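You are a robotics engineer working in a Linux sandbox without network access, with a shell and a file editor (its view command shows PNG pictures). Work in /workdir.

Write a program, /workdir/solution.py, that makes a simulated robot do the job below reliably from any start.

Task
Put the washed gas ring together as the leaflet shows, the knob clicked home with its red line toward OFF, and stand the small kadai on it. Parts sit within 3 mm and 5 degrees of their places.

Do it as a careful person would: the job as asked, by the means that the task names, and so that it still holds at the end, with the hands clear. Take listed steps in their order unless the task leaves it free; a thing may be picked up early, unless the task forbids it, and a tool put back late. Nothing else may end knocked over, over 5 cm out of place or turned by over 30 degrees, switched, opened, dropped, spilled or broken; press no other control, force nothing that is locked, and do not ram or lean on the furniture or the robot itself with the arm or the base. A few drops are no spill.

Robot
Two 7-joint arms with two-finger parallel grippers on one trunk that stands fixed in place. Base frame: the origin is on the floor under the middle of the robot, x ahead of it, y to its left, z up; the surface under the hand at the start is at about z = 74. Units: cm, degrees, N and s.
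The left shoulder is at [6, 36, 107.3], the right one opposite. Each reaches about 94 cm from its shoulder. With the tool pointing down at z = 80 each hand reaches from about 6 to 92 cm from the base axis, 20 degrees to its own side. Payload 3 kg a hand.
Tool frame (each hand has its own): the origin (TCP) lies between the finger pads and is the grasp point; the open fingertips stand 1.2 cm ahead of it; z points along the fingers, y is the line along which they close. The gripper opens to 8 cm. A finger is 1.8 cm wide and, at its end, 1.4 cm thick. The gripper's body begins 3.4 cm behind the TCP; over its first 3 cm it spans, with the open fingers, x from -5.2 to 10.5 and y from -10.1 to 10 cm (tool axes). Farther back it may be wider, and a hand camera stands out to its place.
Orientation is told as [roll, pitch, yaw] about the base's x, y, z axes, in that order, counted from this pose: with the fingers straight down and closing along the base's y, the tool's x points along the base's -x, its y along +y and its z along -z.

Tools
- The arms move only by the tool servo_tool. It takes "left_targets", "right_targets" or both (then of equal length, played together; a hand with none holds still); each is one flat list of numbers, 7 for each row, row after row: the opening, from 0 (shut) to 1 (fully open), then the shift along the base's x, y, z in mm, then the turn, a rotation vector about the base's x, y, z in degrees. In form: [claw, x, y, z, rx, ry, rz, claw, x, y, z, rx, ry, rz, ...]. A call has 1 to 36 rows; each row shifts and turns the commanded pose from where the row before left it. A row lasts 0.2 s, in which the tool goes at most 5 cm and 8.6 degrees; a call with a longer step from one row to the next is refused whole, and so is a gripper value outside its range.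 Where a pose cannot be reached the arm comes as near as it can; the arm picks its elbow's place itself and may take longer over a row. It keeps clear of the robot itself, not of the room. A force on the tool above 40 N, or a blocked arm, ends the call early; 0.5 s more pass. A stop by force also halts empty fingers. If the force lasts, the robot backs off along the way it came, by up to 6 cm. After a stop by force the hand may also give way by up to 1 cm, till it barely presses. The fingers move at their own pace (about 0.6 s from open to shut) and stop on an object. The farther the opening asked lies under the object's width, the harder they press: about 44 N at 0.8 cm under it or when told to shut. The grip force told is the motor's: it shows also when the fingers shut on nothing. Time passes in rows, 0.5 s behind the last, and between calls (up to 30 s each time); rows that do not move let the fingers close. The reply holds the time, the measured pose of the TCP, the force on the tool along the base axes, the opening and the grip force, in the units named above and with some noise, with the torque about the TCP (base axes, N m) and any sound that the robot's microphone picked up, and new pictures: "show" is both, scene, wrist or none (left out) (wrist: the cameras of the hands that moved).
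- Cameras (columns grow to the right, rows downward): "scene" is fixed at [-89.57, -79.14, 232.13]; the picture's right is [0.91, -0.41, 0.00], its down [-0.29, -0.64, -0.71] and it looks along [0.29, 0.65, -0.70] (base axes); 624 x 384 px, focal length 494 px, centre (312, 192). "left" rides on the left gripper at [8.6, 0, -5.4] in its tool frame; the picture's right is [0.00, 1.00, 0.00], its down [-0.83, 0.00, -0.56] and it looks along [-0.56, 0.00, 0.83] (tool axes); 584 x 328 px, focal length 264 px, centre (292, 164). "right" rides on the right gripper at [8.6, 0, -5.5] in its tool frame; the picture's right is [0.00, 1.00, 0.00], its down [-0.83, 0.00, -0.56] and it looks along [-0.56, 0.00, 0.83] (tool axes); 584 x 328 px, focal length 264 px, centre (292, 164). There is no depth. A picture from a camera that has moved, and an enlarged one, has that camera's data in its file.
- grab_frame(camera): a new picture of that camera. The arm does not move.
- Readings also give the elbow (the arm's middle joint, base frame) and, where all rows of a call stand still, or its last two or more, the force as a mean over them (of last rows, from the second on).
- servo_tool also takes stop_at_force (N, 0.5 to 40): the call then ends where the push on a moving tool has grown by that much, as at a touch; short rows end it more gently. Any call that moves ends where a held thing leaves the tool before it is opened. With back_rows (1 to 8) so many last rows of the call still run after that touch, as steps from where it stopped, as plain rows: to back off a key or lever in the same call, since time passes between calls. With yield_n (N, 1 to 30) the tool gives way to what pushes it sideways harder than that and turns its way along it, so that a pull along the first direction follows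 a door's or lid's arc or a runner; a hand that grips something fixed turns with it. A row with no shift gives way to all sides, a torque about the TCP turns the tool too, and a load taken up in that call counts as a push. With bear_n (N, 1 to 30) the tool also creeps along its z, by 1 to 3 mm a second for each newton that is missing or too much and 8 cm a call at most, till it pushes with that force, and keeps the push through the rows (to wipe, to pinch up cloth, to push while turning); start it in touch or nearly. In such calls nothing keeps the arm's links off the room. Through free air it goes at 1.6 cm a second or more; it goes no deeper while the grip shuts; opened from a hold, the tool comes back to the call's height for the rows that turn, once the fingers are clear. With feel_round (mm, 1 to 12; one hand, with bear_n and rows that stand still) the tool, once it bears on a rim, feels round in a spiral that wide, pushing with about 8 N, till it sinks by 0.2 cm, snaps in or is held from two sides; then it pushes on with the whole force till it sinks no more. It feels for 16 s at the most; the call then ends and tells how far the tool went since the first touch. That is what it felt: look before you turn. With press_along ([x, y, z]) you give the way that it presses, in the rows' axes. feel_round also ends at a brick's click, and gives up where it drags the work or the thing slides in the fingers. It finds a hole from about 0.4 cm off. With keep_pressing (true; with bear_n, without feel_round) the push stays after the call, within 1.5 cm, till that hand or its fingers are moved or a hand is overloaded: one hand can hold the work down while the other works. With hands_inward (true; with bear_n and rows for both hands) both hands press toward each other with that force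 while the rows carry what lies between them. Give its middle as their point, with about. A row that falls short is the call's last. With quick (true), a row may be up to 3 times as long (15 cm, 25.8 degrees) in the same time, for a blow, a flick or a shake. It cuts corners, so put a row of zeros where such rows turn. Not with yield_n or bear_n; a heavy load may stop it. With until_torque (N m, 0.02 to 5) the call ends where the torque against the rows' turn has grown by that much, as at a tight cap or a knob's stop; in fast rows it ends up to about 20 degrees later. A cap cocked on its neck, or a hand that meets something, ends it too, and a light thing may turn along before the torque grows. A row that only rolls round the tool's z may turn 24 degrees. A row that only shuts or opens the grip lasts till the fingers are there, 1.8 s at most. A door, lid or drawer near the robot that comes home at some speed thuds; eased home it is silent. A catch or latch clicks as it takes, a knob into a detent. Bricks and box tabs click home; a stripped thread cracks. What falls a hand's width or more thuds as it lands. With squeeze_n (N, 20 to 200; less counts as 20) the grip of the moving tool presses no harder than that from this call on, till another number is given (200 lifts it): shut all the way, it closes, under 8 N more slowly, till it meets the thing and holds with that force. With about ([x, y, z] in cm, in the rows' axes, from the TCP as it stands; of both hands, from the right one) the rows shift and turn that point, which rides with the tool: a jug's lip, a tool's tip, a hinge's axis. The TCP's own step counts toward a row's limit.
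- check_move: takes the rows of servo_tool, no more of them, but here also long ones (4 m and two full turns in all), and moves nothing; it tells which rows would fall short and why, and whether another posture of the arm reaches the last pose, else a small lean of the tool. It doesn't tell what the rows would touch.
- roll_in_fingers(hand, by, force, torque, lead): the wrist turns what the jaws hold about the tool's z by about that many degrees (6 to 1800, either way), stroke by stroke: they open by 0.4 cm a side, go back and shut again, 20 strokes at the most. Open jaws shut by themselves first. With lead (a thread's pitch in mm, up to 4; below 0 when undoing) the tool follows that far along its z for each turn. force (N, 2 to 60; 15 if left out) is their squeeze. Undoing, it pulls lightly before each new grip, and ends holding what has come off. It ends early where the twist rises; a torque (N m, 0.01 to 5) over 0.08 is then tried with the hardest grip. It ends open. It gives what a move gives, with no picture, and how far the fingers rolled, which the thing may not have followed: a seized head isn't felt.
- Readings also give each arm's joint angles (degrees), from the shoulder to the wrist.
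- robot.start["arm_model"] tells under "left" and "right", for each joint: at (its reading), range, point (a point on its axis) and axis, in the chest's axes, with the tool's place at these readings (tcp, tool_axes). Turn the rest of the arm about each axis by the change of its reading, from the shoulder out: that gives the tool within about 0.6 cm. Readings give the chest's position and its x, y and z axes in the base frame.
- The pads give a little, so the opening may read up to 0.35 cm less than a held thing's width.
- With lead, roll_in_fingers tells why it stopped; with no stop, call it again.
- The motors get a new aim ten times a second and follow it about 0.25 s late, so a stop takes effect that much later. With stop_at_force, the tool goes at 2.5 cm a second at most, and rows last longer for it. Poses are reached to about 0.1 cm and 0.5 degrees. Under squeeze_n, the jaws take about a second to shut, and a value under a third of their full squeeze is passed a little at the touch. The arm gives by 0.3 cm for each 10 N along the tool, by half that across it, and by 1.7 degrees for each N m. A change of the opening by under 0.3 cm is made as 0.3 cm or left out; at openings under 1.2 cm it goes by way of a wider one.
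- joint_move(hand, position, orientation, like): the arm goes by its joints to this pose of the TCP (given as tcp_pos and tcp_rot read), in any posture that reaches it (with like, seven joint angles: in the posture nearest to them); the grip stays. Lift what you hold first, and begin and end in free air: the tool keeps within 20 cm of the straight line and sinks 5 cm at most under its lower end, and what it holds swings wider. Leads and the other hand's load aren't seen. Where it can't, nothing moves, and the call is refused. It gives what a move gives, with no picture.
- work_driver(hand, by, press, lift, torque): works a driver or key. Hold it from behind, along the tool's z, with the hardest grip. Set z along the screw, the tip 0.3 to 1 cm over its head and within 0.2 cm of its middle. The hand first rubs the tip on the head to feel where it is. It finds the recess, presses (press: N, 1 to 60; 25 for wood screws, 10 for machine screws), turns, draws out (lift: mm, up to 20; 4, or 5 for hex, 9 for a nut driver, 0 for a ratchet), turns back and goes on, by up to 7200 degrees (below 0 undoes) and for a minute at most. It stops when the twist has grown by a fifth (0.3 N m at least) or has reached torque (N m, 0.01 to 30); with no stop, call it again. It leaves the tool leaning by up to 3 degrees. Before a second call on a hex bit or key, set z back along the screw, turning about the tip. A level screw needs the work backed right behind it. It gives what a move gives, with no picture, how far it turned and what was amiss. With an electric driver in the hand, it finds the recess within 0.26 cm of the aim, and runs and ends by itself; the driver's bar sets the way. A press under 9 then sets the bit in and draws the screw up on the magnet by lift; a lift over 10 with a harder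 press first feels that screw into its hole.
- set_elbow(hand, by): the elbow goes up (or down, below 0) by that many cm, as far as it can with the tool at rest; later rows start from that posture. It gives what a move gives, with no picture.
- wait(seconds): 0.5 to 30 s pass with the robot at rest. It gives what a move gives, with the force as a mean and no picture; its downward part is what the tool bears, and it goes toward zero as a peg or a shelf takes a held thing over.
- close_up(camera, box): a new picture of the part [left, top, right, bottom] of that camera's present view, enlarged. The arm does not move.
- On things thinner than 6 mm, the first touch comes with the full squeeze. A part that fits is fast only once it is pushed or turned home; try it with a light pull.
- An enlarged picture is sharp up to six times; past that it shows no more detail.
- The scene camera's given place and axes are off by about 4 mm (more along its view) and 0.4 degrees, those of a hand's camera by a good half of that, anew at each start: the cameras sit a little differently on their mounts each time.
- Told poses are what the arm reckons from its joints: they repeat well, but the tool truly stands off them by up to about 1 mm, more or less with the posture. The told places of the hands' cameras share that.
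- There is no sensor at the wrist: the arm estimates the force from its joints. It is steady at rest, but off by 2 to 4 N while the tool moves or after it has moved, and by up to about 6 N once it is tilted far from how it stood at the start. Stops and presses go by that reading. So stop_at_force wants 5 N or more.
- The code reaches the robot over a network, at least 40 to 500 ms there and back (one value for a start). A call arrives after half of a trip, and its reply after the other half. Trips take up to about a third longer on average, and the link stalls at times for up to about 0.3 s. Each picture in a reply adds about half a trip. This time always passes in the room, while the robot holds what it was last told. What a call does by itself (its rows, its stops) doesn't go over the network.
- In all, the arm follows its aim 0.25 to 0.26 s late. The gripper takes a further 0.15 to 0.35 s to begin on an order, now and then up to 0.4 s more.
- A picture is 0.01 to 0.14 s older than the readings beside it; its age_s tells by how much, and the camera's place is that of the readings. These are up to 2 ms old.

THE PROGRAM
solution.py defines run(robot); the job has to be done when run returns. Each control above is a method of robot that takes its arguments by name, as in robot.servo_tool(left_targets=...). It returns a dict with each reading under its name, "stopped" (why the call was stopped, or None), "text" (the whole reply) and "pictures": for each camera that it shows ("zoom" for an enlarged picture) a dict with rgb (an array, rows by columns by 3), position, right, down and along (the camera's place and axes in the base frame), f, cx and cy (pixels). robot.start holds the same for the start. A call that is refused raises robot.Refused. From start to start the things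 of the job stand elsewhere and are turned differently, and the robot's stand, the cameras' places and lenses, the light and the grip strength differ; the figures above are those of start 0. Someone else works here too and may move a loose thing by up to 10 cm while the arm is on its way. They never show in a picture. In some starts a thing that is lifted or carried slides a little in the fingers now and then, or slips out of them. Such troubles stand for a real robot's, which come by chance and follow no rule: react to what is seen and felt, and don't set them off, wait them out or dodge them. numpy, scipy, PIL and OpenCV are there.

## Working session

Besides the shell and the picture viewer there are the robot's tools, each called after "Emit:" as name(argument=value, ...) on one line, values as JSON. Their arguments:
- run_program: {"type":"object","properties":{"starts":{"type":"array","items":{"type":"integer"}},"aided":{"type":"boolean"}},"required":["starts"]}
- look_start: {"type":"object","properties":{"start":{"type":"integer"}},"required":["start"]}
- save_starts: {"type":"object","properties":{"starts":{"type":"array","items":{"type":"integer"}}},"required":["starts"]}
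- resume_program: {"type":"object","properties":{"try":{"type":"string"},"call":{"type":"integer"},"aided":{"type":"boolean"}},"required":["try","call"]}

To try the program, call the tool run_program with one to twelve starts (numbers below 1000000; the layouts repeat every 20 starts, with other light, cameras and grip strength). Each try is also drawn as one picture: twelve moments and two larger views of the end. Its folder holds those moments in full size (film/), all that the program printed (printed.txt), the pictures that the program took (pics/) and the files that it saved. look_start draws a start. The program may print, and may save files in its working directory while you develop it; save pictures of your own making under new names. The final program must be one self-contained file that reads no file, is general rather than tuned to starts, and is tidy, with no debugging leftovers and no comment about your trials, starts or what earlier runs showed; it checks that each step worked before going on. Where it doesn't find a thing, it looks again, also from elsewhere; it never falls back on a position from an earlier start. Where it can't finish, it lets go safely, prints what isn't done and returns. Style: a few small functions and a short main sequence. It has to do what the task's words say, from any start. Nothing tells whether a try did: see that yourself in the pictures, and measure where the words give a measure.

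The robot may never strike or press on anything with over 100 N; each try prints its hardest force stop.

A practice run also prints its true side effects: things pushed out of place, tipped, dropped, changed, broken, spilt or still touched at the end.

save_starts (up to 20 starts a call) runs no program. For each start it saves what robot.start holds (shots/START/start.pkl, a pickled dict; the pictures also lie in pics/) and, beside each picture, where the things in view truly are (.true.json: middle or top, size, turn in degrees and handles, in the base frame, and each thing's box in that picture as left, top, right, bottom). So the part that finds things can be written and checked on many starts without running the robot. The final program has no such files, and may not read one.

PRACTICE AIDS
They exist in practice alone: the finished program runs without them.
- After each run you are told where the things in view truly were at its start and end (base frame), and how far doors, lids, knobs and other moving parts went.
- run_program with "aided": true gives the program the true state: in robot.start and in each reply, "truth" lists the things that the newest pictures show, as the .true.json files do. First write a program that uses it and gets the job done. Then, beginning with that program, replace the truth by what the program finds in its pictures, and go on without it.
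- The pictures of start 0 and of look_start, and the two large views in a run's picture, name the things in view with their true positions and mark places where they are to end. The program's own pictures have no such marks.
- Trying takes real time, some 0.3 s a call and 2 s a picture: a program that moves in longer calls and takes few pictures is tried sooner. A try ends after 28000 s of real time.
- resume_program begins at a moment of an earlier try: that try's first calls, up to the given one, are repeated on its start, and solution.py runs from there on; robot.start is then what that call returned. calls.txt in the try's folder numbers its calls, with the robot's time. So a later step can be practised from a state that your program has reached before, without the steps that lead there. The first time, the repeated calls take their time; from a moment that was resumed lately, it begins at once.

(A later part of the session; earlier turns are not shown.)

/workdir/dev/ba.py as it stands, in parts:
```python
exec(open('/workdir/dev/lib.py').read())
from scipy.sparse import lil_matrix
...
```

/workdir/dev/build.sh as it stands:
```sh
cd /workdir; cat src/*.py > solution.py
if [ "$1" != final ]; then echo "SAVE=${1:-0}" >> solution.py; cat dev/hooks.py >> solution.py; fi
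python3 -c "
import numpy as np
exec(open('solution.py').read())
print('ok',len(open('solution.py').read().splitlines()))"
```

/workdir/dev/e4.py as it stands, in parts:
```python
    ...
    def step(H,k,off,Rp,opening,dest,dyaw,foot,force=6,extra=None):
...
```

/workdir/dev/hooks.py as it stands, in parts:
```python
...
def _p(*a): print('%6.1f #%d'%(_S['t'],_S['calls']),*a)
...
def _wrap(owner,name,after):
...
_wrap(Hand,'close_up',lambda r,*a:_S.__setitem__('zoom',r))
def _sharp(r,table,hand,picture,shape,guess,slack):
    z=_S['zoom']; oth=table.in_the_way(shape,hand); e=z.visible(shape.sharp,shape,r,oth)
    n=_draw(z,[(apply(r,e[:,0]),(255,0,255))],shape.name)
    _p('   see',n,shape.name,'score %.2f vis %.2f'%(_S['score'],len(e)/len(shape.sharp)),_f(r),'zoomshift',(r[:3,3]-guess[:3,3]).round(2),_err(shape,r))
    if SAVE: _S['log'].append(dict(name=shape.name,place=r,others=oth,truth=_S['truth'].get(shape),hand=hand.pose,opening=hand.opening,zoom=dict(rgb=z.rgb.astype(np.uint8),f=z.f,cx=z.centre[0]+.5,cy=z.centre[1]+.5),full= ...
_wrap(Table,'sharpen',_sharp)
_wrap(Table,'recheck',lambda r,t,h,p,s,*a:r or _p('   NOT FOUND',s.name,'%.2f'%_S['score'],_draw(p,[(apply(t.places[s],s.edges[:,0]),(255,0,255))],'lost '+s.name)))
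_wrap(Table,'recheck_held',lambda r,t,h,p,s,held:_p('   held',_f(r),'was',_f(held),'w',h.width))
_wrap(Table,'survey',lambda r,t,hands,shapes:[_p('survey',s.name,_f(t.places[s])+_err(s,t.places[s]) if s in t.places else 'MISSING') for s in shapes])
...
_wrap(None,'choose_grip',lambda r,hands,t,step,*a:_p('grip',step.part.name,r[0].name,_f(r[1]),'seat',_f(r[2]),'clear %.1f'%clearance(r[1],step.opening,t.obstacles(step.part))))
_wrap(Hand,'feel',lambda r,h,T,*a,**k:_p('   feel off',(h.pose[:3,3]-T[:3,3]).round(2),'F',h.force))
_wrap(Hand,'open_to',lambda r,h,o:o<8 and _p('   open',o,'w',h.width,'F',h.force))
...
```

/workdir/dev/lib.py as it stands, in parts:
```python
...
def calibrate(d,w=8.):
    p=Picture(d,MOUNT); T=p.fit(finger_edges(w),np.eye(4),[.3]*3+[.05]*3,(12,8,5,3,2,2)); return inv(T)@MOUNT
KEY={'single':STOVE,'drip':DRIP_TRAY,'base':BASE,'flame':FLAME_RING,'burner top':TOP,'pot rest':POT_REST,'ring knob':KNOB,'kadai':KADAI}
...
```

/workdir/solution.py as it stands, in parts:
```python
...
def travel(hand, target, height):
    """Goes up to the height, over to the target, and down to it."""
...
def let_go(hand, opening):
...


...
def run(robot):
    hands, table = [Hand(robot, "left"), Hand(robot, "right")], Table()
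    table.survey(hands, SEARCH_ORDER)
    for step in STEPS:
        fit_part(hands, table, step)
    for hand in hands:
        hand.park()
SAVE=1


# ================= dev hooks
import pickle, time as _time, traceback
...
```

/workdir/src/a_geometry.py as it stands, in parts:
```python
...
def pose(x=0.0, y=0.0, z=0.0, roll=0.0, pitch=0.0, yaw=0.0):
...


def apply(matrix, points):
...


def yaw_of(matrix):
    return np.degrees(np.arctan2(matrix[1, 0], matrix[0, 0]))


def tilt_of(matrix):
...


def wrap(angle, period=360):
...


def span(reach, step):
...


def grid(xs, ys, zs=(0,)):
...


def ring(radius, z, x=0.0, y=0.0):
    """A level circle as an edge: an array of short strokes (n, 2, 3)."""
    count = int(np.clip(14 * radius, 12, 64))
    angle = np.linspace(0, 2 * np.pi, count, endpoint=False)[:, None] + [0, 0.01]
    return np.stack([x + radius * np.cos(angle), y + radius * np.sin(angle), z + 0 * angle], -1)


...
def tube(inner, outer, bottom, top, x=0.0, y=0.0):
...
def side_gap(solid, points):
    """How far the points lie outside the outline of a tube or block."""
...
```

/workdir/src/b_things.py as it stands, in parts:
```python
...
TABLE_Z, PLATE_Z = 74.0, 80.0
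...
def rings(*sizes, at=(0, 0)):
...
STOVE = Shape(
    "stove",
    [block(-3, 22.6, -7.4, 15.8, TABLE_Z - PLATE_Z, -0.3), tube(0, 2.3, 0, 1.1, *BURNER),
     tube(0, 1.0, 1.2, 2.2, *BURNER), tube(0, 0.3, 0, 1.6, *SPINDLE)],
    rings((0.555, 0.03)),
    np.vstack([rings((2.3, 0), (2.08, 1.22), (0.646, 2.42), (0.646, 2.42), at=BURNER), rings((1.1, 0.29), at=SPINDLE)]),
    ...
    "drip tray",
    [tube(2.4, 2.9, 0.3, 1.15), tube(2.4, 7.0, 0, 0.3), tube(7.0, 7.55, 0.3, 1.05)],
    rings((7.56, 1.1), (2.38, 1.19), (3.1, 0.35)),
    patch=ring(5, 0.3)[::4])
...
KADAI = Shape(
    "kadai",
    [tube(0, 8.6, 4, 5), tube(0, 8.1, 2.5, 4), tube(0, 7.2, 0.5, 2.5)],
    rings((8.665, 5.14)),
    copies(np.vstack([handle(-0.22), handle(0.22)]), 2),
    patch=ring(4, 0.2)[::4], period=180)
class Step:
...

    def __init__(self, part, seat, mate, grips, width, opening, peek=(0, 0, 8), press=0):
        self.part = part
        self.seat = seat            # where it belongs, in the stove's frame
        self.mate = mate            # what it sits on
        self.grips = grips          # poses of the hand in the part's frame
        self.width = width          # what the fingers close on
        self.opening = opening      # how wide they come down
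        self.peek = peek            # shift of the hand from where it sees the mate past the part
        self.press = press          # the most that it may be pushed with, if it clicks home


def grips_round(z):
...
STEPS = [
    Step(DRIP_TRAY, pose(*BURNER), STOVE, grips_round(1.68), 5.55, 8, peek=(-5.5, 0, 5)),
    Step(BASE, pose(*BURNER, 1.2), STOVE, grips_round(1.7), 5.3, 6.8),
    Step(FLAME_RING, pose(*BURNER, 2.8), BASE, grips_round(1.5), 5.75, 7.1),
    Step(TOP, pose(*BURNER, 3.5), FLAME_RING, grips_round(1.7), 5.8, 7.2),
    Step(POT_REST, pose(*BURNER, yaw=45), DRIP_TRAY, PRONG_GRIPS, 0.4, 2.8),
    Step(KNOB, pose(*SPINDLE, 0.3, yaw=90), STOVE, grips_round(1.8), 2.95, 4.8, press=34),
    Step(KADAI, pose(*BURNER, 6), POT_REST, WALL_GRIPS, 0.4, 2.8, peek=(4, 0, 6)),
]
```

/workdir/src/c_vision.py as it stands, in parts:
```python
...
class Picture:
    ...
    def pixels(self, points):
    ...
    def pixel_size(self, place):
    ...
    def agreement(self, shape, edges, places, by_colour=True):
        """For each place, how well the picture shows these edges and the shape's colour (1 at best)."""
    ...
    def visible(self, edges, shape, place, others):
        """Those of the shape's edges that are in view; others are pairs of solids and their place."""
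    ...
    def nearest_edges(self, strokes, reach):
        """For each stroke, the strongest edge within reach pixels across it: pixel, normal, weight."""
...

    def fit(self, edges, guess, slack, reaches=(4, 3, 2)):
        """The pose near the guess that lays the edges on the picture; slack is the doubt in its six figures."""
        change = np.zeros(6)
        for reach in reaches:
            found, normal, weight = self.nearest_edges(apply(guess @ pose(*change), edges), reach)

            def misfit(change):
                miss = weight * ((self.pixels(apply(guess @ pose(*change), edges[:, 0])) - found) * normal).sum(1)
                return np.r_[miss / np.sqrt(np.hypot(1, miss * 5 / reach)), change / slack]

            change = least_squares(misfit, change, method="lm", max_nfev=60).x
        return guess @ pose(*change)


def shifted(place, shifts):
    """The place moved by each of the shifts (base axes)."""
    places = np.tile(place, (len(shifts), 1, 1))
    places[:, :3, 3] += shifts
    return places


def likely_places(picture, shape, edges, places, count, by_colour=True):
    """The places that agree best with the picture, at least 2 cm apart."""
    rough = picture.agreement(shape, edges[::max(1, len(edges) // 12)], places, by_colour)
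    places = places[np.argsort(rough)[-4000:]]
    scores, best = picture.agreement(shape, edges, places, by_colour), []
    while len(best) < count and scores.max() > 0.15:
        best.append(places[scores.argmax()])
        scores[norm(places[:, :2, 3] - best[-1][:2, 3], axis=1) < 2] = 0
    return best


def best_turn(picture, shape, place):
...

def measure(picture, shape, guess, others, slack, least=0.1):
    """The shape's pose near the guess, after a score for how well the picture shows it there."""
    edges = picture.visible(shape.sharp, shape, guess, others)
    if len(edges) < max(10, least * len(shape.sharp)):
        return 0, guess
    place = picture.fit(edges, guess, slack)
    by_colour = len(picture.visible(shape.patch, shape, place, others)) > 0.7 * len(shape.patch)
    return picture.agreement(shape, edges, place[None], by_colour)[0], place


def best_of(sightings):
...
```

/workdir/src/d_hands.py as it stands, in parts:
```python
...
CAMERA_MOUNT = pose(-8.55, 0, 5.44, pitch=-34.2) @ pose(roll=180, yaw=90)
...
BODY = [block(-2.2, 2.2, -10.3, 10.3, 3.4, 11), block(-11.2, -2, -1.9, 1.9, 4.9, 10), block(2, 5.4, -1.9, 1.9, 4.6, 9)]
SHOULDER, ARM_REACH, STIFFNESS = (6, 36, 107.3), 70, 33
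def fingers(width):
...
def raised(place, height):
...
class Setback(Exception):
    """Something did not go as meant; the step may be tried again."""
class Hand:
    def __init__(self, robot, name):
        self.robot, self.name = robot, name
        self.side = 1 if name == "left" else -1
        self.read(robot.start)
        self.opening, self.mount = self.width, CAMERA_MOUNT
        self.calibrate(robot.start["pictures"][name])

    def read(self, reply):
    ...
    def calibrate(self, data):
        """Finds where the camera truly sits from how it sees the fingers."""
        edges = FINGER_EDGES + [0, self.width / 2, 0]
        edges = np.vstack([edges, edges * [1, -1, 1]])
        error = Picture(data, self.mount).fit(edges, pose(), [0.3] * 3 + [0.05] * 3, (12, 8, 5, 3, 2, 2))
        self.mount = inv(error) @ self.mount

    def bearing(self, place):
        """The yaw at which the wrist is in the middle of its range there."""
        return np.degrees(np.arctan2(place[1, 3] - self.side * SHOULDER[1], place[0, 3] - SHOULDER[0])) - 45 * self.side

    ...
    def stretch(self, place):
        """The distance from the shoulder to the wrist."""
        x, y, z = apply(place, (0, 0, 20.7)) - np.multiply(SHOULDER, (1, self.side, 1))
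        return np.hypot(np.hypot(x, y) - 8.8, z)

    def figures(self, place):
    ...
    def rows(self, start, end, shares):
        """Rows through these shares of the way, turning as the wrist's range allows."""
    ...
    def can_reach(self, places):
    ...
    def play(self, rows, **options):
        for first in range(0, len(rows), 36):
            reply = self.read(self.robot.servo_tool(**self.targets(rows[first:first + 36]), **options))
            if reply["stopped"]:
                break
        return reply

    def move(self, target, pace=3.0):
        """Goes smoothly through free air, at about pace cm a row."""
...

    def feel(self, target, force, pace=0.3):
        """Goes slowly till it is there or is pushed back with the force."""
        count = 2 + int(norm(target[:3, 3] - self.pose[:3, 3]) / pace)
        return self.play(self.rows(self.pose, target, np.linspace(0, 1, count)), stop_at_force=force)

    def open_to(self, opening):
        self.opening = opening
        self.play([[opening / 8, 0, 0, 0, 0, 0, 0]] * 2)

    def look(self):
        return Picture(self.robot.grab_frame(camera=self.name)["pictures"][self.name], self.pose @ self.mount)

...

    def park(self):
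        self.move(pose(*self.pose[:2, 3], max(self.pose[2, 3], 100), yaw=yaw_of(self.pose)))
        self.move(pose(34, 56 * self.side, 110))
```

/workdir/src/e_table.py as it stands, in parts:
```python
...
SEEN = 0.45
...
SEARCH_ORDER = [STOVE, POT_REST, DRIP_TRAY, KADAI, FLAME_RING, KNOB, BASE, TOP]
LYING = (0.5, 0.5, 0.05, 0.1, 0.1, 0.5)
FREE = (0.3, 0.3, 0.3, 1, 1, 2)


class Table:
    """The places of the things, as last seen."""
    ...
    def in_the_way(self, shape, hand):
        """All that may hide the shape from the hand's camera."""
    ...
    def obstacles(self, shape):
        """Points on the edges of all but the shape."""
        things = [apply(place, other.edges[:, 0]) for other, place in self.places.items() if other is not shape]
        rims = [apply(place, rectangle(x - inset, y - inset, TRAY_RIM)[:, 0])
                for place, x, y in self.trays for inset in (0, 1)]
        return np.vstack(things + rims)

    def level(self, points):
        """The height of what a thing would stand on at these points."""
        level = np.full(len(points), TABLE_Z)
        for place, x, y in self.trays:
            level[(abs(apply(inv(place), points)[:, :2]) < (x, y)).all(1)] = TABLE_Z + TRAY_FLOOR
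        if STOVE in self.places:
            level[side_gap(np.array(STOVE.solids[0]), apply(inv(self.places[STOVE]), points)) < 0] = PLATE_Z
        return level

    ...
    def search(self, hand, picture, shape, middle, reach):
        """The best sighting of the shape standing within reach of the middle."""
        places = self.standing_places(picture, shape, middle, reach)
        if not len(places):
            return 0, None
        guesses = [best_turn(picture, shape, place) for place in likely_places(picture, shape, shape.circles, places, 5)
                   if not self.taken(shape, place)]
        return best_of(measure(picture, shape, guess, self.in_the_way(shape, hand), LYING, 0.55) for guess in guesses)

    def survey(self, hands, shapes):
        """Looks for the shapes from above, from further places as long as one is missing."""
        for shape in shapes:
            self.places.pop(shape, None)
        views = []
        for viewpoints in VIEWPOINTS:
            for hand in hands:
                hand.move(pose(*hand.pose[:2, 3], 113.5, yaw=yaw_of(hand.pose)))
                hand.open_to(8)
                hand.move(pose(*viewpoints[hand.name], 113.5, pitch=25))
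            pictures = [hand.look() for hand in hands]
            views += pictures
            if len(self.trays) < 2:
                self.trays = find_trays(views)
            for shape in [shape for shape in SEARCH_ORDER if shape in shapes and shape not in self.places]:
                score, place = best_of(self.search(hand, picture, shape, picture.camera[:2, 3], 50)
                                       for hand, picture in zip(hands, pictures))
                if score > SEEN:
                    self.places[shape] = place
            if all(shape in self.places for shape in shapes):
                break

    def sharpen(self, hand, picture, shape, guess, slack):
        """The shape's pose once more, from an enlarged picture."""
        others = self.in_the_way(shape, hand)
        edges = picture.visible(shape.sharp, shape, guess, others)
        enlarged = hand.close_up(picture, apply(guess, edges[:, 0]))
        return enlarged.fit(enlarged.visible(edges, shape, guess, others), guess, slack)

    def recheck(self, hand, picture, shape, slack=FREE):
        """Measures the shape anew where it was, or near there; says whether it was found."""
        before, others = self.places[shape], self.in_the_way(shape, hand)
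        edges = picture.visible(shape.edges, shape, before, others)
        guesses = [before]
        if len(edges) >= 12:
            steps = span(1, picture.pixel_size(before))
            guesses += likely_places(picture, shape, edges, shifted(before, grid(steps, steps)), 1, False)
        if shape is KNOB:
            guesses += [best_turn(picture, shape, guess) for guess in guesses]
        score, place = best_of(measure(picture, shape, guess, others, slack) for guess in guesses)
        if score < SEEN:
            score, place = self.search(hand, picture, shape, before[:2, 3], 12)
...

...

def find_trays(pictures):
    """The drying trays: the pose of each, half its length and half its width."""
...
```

View /workdir/pics/a.png

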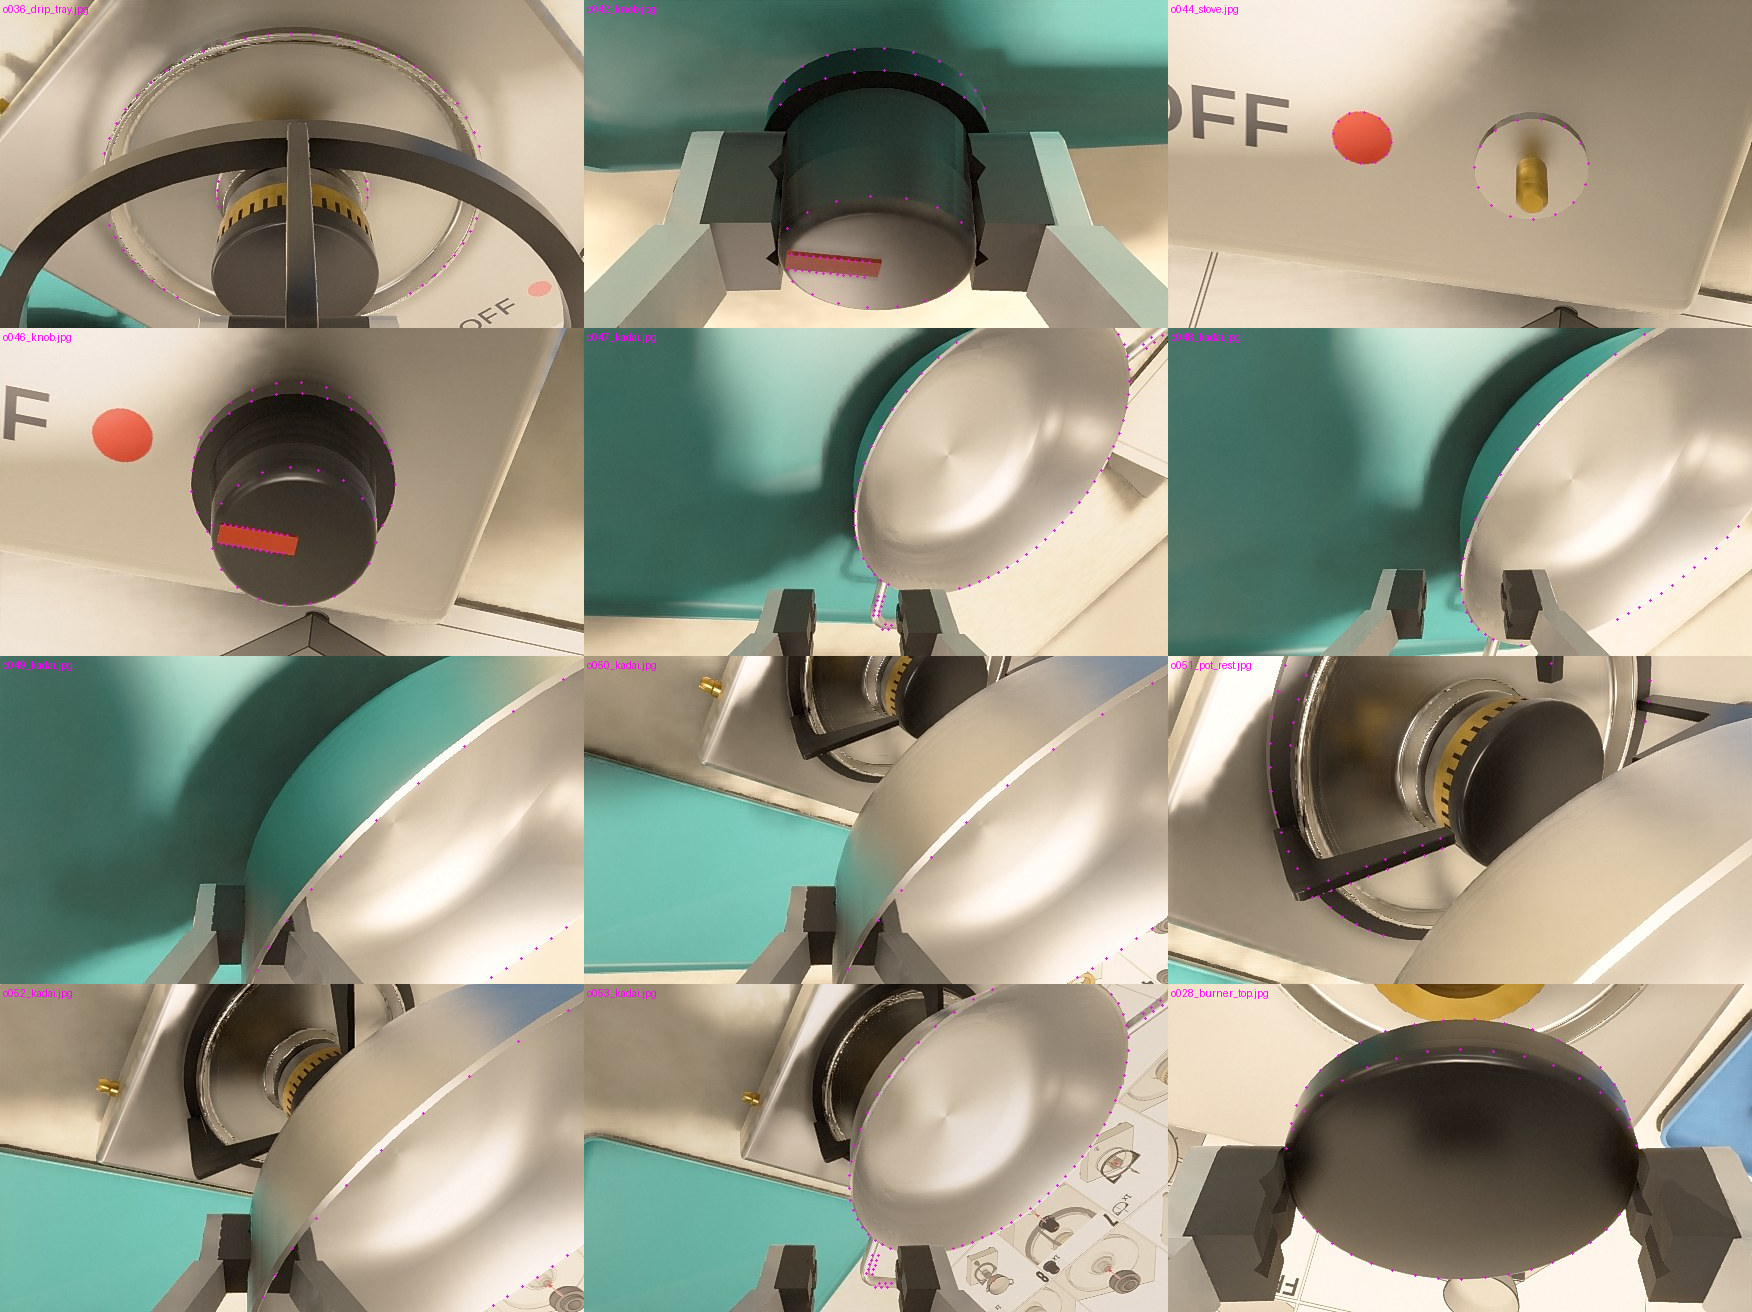

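View /workdir/runs/013_start1/film.png

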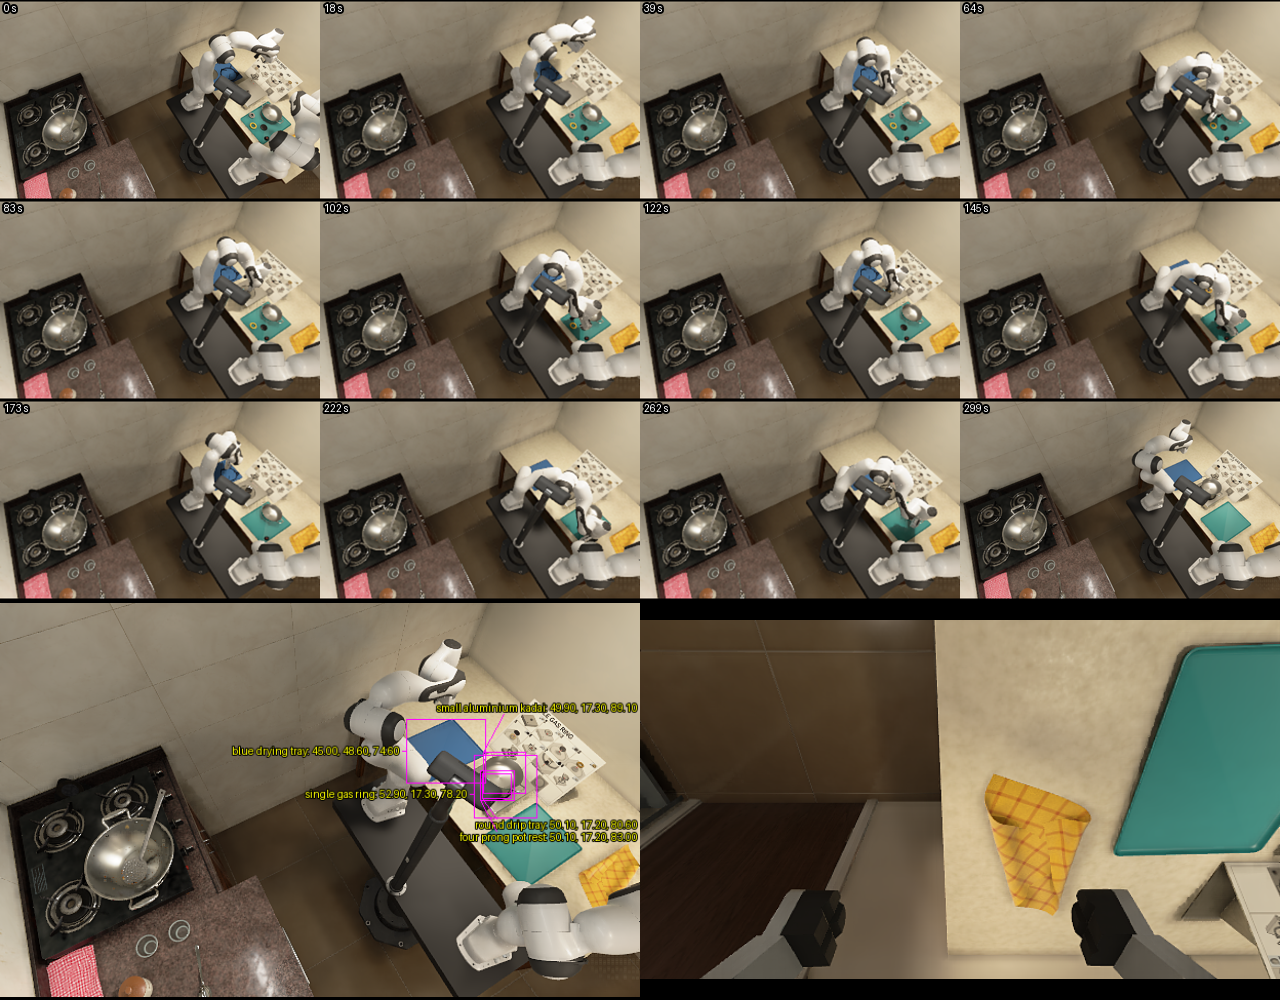

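```bash
cd /workdir; cat > src/f_job.py <<'E'


# ---------------------------------------------------------------- choosing a grip

def clearance(place, opening, points):
    """The least gap between the points and a hand that comes down to this place."""
    points = apply(inv(place), points)
    points = points[(points[:, 2] > -3) & (norm(points[:, :2], axis=1) < 14)]
    gaps = [np.maximum(side_gap(solid, points), solid[6] - points[:, 2]) for solid in np.array(BODY + fingers(opening))]
    return np.min(gaps, initial=2)


def strain(hand, place, opening, obstacles):
    """How awkward it is for the hand to work at this place."""
    tight = max(0, 1.2 - clearance(place, opening, obstacles))
    far = max(0, hand.stretch(place) - ARM_REACH + 12)
    twist = hand.twist(place)
    return 15 * tight ** 3 + 0.05 * far ** 2 + (twist / 110) ** 6 + ((twist - 45 * hand.side) / 150) ** 2


def upright(place):
    return pose(*place[:3, 3], yaw=yaw_of(place))


def ways_to_carry(hand, table, step):
    """Each way for this hand to take the part to its seat, easiest first: effort, pick-up pose, seat, set-down pose."""
    place, obstacles, ways = table.places[step.part], table.obstacles(step.part), []
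    place = upright(place) if tilt_of(place) < 8 else place
    seats = [table.places[STOVE] @ step.seat @ pose(yaw=turn) for turn in range(0, 360, step.part.period or 30)]
    for grip in step.grips:
        pick = place @ grip
        effort = strain(hand, pick, step.opening, obstacles) + norm(hand.figures(pick) - hand.figures(hand.pose)) ** 0.5 / 10
        for seat in seats:
            turn = abs(hand.figures(seat @ grip)[5] - hand.figures(pick)[5])
            ways.append((effort + turn / 100 + strain(hand, seat @ grip, step.opening, obstacles), pick, seat, seat @ grip))
    return sorted(ways, key=lambda way: way[0])


def choose_grip(hands, table, step):
    """The hand, its pose for picking the part up, and the part's pose on its seat; the other hand is parked."""
    ways = {hand: ways_to_carry(hand, table, step) for hand in hands}
    ranking = sorted(hands, key=lambda hand: ways[hand][0][0])
    for hand, other in (ranking, ranking[::-1]):
        other.park()
        for _, pick, seat, put in ways[hand][:15]:
            if hand.can_reach([raised(pick, 10), pick, raised(put, 8), put]):
                return hand, pick, seat
    raise Setback(f"no hand reaches both the {step.part.name} and its place")


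# ---------------------------------------------------------------- fitting one part

def approach(hands, table, step):
    """Brings a hand over the part, following it if it is moved; gives the hand, its grip and the seat."""
    for _ in range(6):
        hand, pick, seat = choose_grip(hands, table, step)
        hand.opening = step.opening
        hand.travel(pick @ pose(z=step.hover), table.top() + 4)
        before = table.places[step.part]
        table.find_again(hand, hand.look(), step.part)
        after = table.places[step.part]
        turn = wrap(yaw_of(after) - yaw_of(before), step.part.period) if step.part.period else 0
        if norm(after[:3, 3] - before[:3, 3]) < 0.4 and abs(turn) < 2 and abs(tilt_of(after) - tilt_of(before)) < 5:
            return hand, pose(*after[:3, 3], yaw=turn) @ pose(*-before[:3, 3]) @ pick, seat
    raise Setback(f"the {step.part.name} is not seen steadily")


def pick_up(hand, table, step, pick):
    """Takes the part; gives its pose in the hand."""
    place = table.places[step.part]
    hand.move(pick @ pose(z=3.5))
    if not table.refine(hand, hand.look(), step.part) or norm(table.places[step.part][:3, 3] - place[:3, 3]) > 0.4:
        raise Setback(f"the {step.part.name} has been moved")
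    if not hand.feel(pick, 0.25, short=0.4):
        raise Setback(f"something is in the way at the {step.part.name}")
    hand.open_to(0)
    if abs(hand.width - step.width) > 0.3:
        raise Setback(f"the fingers did not close on the {step.part.name}")
    hand.taken_from, held = hand.pose, inv(hand.pose) @ place
    hand.move(raised(hand.pose, 2), pace=0.5)
    return table.find_in_hand(hand, hand.look(), step.part, held)


def seat_now(table, step, seat):
    """The seat, turned like this one, on the mate as it was last seen."""
    own = table.places[STOVE] @ step.seat
    turn = wrap(yaw_of(seat) - yaw_of(own))
    turn = turn - wrap(turn, step.part.period) if step.part.period else turn
    x, y = (own if step.mate is STOVE else table.places[step.mate])[:2, 3]
    return pose(x, y, PLATE_Z + step.seat[2, 3], yaw=yaw_of(own) + turn)


def line_up(hand, table, step, seat, held):
    """Brings the part over its seat by sight; gives the hand's pose for seating it, and its pose in the hand."""
    hand.travel(seat @ inv(held) @ pose(*step.peek), table.top(step.part) + 2 + hand.pose[2, 3] - (hand.pose @ held)[2, 3])
    picture = hand.look()
    held = table.find_in_hand(hand, picture, step.part, held)
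    table.find_again(hand, picture, step.mate, LYING)
    seat = seat_now(table, step, seat)
    hand.move(raised(seat @ inv(held), 3.2))
    held = table.find_in_hand(hand, hand.look(), step.part, held)
    return seat @ inv(held), held


def press_home(hand, limit):
    """Pushes down by little steps till there is a click; says whether there was one."""
    at_rest = hand.force[2]
    for _ in range(20):
        clicked = hand.play([[0, 0, 0, -1.2, 0, 0, 0]]).get("heard")
        if clicked or hand.force[2] - at_rest > limit:
            break
    hand.move(raised(hand.pose, max(0, hand.force[2] - at_rest) / STIFFNESS))
    return bool(clicked)


def set_down(hand, step, target):
    """Lowers the part onto its seat; says whether it went home."""
    if step.press:
        return all(hand.feel(raised(target, z), 0.2, short=0.4) for z in (2, 1, 0.3)) and press_home(hand, step.press)
    return all(hand.feel(raised(target, z), 0.2, short=0.35) for z in (2, 1, -0.05))


def is_seated(hand, table, step):
    picture = hand.look()
    table.find_again(hand, picture, step.part)
    table.refine(hand, picture, step.mate, LYING)
    place = table.places[step.part]
    error = inv(seat_now(table, step, place)) @ place
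    return norm(error[:2, 3]) < 0.2 and abs(error[2, 3]) < 0.3 and tilt_of(error) < 3.5 and abs(yaw_of(error)) < 3


def fit_part(hands, table, step):
    """One try at taking the part to its seat; says whether it sits right."""
    hand, pick, seat = approach(hands, table, step)
    held = pick_up(hand, table, step, pick)
    for _ in range(3):
        target, held = line_up(hand, table, step, seat, held)
        if set_down(hand, step, target):
            break
        hand.move(raised(hand.pose, 3))
    else:
        raise Setback(f"the {step.part.name} does not go onto its seat")
    table.places[step.part] = hand.pose @ held
    hand.let_go(step.opening, step.hover)
    return is_seated(hand, table, step)


def free_hands(hands, table, step):
    """Puts back what a hand still holds and lifts the hands clear."""
    for hand in hands:
        if hand.taken_from is not None and hand.width > 0.15:
            hand.travel(raised(hand.taken_from, 3), hand.taken_from[2, 3] + table.top(step.part) - TABLE_Z + 2)
            hand.feel(hand.taken_from, 0.2)
        if hand.pose[2, 3] < 100:
            hand.let_go(max(step.opening, hand.width), 8)


def do_step(hands, table, step):
    """Fits the part, looking for it anew after each setback; says whether it sits right."""
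    for _ in range(8):
        try:
            if step.part not in table.places:
                table.survey(hands, [later.part for later in STEPS[STEPS.index(step):]])
            if step.part not in table.places:
                return False
            if fit_part(hands, table, step):
                return True
        except Setback as setback:
            print(setback)
            free_hands(hands, table, step)
            table.places.pop(step.part, None)
    return False


def run(robot):
    hands, table = [Hand(robot, "left"), Hand(robot, "right")], Table()
    table.survey(hands, SEARCH_ORDER)
    to_do = list(STEPS)
    while to_do and do_step(hands, table, to_do[0]):
        to_do.pop(0)
    for hand in hands:
        hand.park()
    if to_do:
        print("Not done:", ", ".join(step.part.name for step in to_do))
E
python3 - <<'E'
s=open('src/d_hands.py').read()
a=s.index('    def feel('); b=s.index('    def open_to(')
s=s[:a]+'''    def travel(self, target, height):
        """Goes up to the height, over to the target and down to it; a short way it goes straight."""
        change = self.figures(target) - self.figures(self.pose)
        if norm(change[:2]) > 2 or abs(change[3:]).sum() > 15:
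            if self.pose[2, 3] < height - 1:
                self.move(raised(self.pose, height - self.pose[2, 3]))
            if target[2, 3] < height - 1:
                self.move(raised(target, height - target[2, 3]))
        self.move(target)

    def feel(self, target, pace, short=0.0):
        """Goes down slowly, stopping at a touch; says whether it got to within short of the target."""
        for _ in range(3):
            count = 2 + int(norm(target[:3, 3] - self.pose[:3, 3]) / pace)
            stopped = self.play(self.rows(self.pose, target, np.linspace(0, 1, count)), stop_at_force=7)["stopped"]
            if not stopped or self.pose[2, 3] - target[2, 3] < short:
                break
        return self.pose[2, 3] - target[2, 3] < short

'''+s[b:]
s=s.replace('''            if reply["stopped"]:
                break
        return reply
''','''            if self.taken_from is not None and self.width < 0.15:
                raise Setback("the part has slipped out of the fingers")
            if reply["stopped"]:
                break
        return reply
''')
s=s.replace('''    def look(self):''','''    def let_go(self, opening, back):
        """Opens the fingers and draws them back along their length."""
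        self.taken_from = None
        self.open_to(opening)
        self.move(self.pose @ pose(z=3), pace=0.7)
        self.move(self.pose @ pose(z=back - 3))

    def look(self):''')
s=s.replace("        self.opening, self.mount = self.width, CAMERA_MOUNT\n","        self.opening, self.mount = self.width, CAMERA_MOUNT\n        self.taken_from = None      # while it holds a part: its pose as it took it\n")
a=s.index('    def park(')
s=s[:a]+'''    def park(self):
        place = pose(34, 56 * self.side, 110)
        if norm(self.pose[:3, 3] - place[:3, 3]) > 3:
            self.travel(place, 102)
'''
open('src/d_hands.py','w').write(s)

s=open('src/e_table.py').read()
a=s.index('    def recheck('); b=s.index('def find_trays')
s=s[:a]+'''    def refine(self, hand, picture, shape, slack=FREE):
        """Measures the shape anew where it was; says whether it is there."""
        before, others = self.places[shape], self.in_the_way(shape, hand)
        edges, steps = picture.visible(shape.edges, shape, before, others), span(1, picture.pixel_size(before))
        guesses = [before, *likely_places(picture, shape, edges, shifted(before, grid(steps, steps)), 1, False)]
        if shape.period and shape is not STOVE:
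            guesses += [best_turn(picture, shape, guess) for guess in guesses]
        score, place = best_of(measure(picture, shape, guess, others, slack) for guess in guesses)
        if score > SEEN:
            self.places[shape] = self.sharpen(hand, picture, shape, place, slack)
        return score > SEEN

    def find_again(self, hand, picture, shape, slack=FREE):
        """Measures the shape anew where it was, or else near there."""
        if not self.refine(hand, picture, shape, slack):
            score, place = self.search(hand, picture, shape, self.places[shape][:2, 3], 12)
            if score < SEEN:
                raise Setback(f"the {shape.name} is not where it was")
            self.places[shape] = self.sharpen(hand, picture, shape, place, slack)

    def find_in_hand(self, hand, picture, shape, held):
        """The pose of the shape in the hand, which may have slid from where it was held."""
        others, steps = self.in_the_way(shape, hand), span(1.6, 0.08)
        slides = grid(steps, [0], steps) @ hand.pose[:3, :3].T
        places = np.vstack([shifted(hand.pose @ pose(pitch=pitch) @ held, slides) for pitch in span(30, 3)])
        edges = picture.visible(shape.edges, shape, hand.pose @ held, others)
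        guesses = [hand.pose @ held, *likely_places(picture, shape, edges, places, 1, False)]
        score, place = best_of(measure(picture, shape, guess, others, HELD, hand.pose) for guess in guesses)
        if score < SEEN:
            raise Setback(f"the {shape.name} is not seen in the hand")
        now = inv(self.sharpen(hand, picture, shape, place, HELD, hand.pose)) @ hand.pose
        if shape is KADAI:      # its handles are out of view, but the fingers stay on the same spot of its wall
            now = pose(yaw=bearing_of(inv(held)[:2, 3]) - bearing_of(now[:2, 3])) @ now
        self.places[shape] = hand.pose @ inv(now)
        return inv(now)


'''+s[b:]
s=s.replace("def sharpen(self, hand, picture, shape, guess, slack):","def sharpen(self, hand, picture, shape, guess, slack, pivot=None):").replace("others), guess, slack)\n","others), guess, slack, pivot)\n")
s=s.replace("LYING, 0.55)","LYING, least=0.55)").replace("FREE = (0.3, 0.3, 0.3, 1, 1, 2)","FREE = (0.3, 0.3, 0.3, 1, 1, 2)\nHELD = (0.2, 0.04, 0.2, 0.3, 1, 2)")
s=s.replace("for inset in (0, 1)]","for inset in (0, 0.6)]")
s=s.replace('''    def level(''','''    def top(self, but=None):
        """The height of the highest thing."""
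        return self.obstacles(but)[:, 2].max()

    def level(''')
s=s.replace('''                hand.move(pose(*hand.pose[:2, 3], 113.5, yaw=yaw_of(hand.pose)))
                hand.open_to(8)
                hand.move(pose(*viewpoints[hand.name], 113.5, pitch=25))
''','''                hand.park()
            for hand in hands:
                hand.opening = 8
                hand.travel(pose(*viewpoints[hand.name], 113.5, pitch=25), 110)
''').replace('''            for hand in hands:
                hand.park()
''','''            for hand in hands:
                if hand.pose[2, 3] < 102:
                    hand.park()
''')
open('src/e_table.py','w').write(s)

s=open('src/c_vision.py').read()
a=s.index('    def fit('); b=s.index('def shifted(')
s=s[:a]+'''    def fit(self, edges, guess, slack, pivot=None, reaches=(4, 3, 2)):
        """The pose near the guess that lays the edges on the picture.

        The slack tells how freely it may shift along and turn about the axes of the pivot (or its own).
        """
        pivot = guess if pivot is None else pivot
        edges, change = apply(inv(pivot) @ guess, edges), np.zeros(6)
        for reach in reaches:
            found, normal, weight = self.nearest_edges(apply(pivot @ pose(*change), edges), reach)

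            def misfit(change):
                miss = weight * ((self.pixels(apply(pivot @ pose(*change), edges[:, 0])) - found) * normal).sum(1)
                return np.r_[miss / np.sqrt(np.hypot(1, miss * 5 / reach)), change / slack]

            change = least_squares(misfit, change, method="lm", max_nfev=60).x
        return pivot @ pose(*change) @ inv(pivot) @ guess


'''+s[b:]
s=s.replace("others, slack, least=0.1):","others, slack, pivot=None, least=0.1):").replace("place = picture.fit(edges, guess, slack)","place = picture.fit(edges, guess, slack, pivot)")
s=s.replace('''    rough = picture.agreement(shape, edges[::max(1, len(edges) // 12)], places, by_colour)''','''    if len(edges) < 12 or not len(places):
        return []
    rough = picture.agreement(shape, edges[::len(edges) // 12], places, by_colour)''')
open('src/c_vision.py','w').write(s)
s=open('src/e_table.py').read()
s=s.replace('''        if not len(places):
            return 0, None
''','')
open('src/e_table.py','w').write(s)
s=open('src/d_hands.py').read()
s=s.replace("[0.05] * 3, (12,","[0.05] * 3, reaches=(12,").replace("np.degrees(np.arctan2(place[1, 3] - self.side * SHOULDER[1], place[0, 3] - SHOULDER[0])) - 45 * self.side","bearing_of(place[:2, 3] - self.shoulder[:2]) - 45 * self.side").replace("np.multiply(SHOULDER, (1, self.side, 1))","self.shoulder").replace("        self.read(robot.start)\n","        self.shoulder = np.multiply(SHOULDER, (1, self.side, 1))\n        self.read(robot.start)\n")
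open('src/d_hands.py','w').write(s)
s=open('src/a_geometry.py').read()
s=s.replace('''def yaw_of(matrix):
    return np.degrees(np.arctan2(matrix[1, 0], matrix[0, 0]))''','''def bearing_of(vector):
    return np.degrees(np.arctan2(vector[1], vector[0]))


def yaw_of(matrix):
    return bearing_of(matrix[:, 0])''').replace("12, 64))","12, 120))")
open('src/a_geometry.py','w').write(s)
s=open('src/b_things.py').read()
s=s.replace("opening, peek=(0, 0, 8), press=0):","opening, hover=8, peek=(0, 0, 8), press=0):").replace("        self.peek = peek ","        self.hover = hover          # from how far back the hand sees the whole part\n        self.peek = peek ")
s=s.replace("0.4, 2.8, peek=(4, 0, 6))","0.4, 2.8, hover=15, peek=(4, 0, 6))").replace("grips_round(1.68)","grips_round(1.7)")
s=s.replace("rings((7.56, 1.1), (2.38, 1.19), (3.1, 0.35))","rings((7.56, 1.0), (2.38, 1.09), (3.1, 0.25))").replace("[tube(2.4, 2.9, 0.3, 1.15), tube(2.4, 7.0, 0, 0.3), tube(7.0, 7.55, 0.3, 1.05)]","[tube(2.4, 2.9, 0.2, 1.05), tube(2.4, 7.0, 0, 0.2), tube(7.0, 7.55, 0.2, 0.95)]")
s=s.replace("[::4]","[::8]")
open('src/b_things.py','w').write(s)
s=open('dev/hooks.py').read()
s=s.replace("def _sharp(r,table,hand,picture,shape,guess,slack):","def _sharp(r,table,hand,picture,shape,guess,slack,pivot=None):").replace("_p('   see',n,","_p('   see',hand.name[0],n,").replace(",'zoomshift',(r[:3,3]-guess[:3,3]).round(2)","")
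s=s.replace("_wrap(Table,'recheck',","_wrap(Table,'refine',").replace("'recheck_held'","'find_in_hand'")
s=s.replace("lambda r,h,T,*a,**k:_p('   feel off'","lambda r,h,T,*a,**k:(not r or norm(h.pose[:3,3]-T[:3,3])>.15) and _p('   feel off'")
s=s.replace("lambda r,t,h,p,s,held:_p('   held'","lambda r,t,h,p,s,held:(norm(r[:3,3]-held[:3,3])>.12 or norm(r[:3,:3]-held[:3,:3])>.04) and _p('   held'")
open('dev/hooks.py','w').write(s)
s=open('dev/lib.py').read().replace(".05]*3,(12",".05]*3,reaches=(12"); open('dev/lib.py','w').write(s)
E
sh dev/build.sh 1
cat > dev/sum.sh <<'E'
# summary of runs: sum.sh 014 [pattern]
for d in /workdir/runs/$1_*; do echo "== $(basename $d)"; grep -E "${2:-SETBACK|NOT SEATED|held |Traceback|Error|Not done|END|MISSING|check|limit|thud|SEATED kadai|SEATED knob}" $d/printed.txt | cut -c1-${3:-150}; done
E
```

```text
ok 905
```

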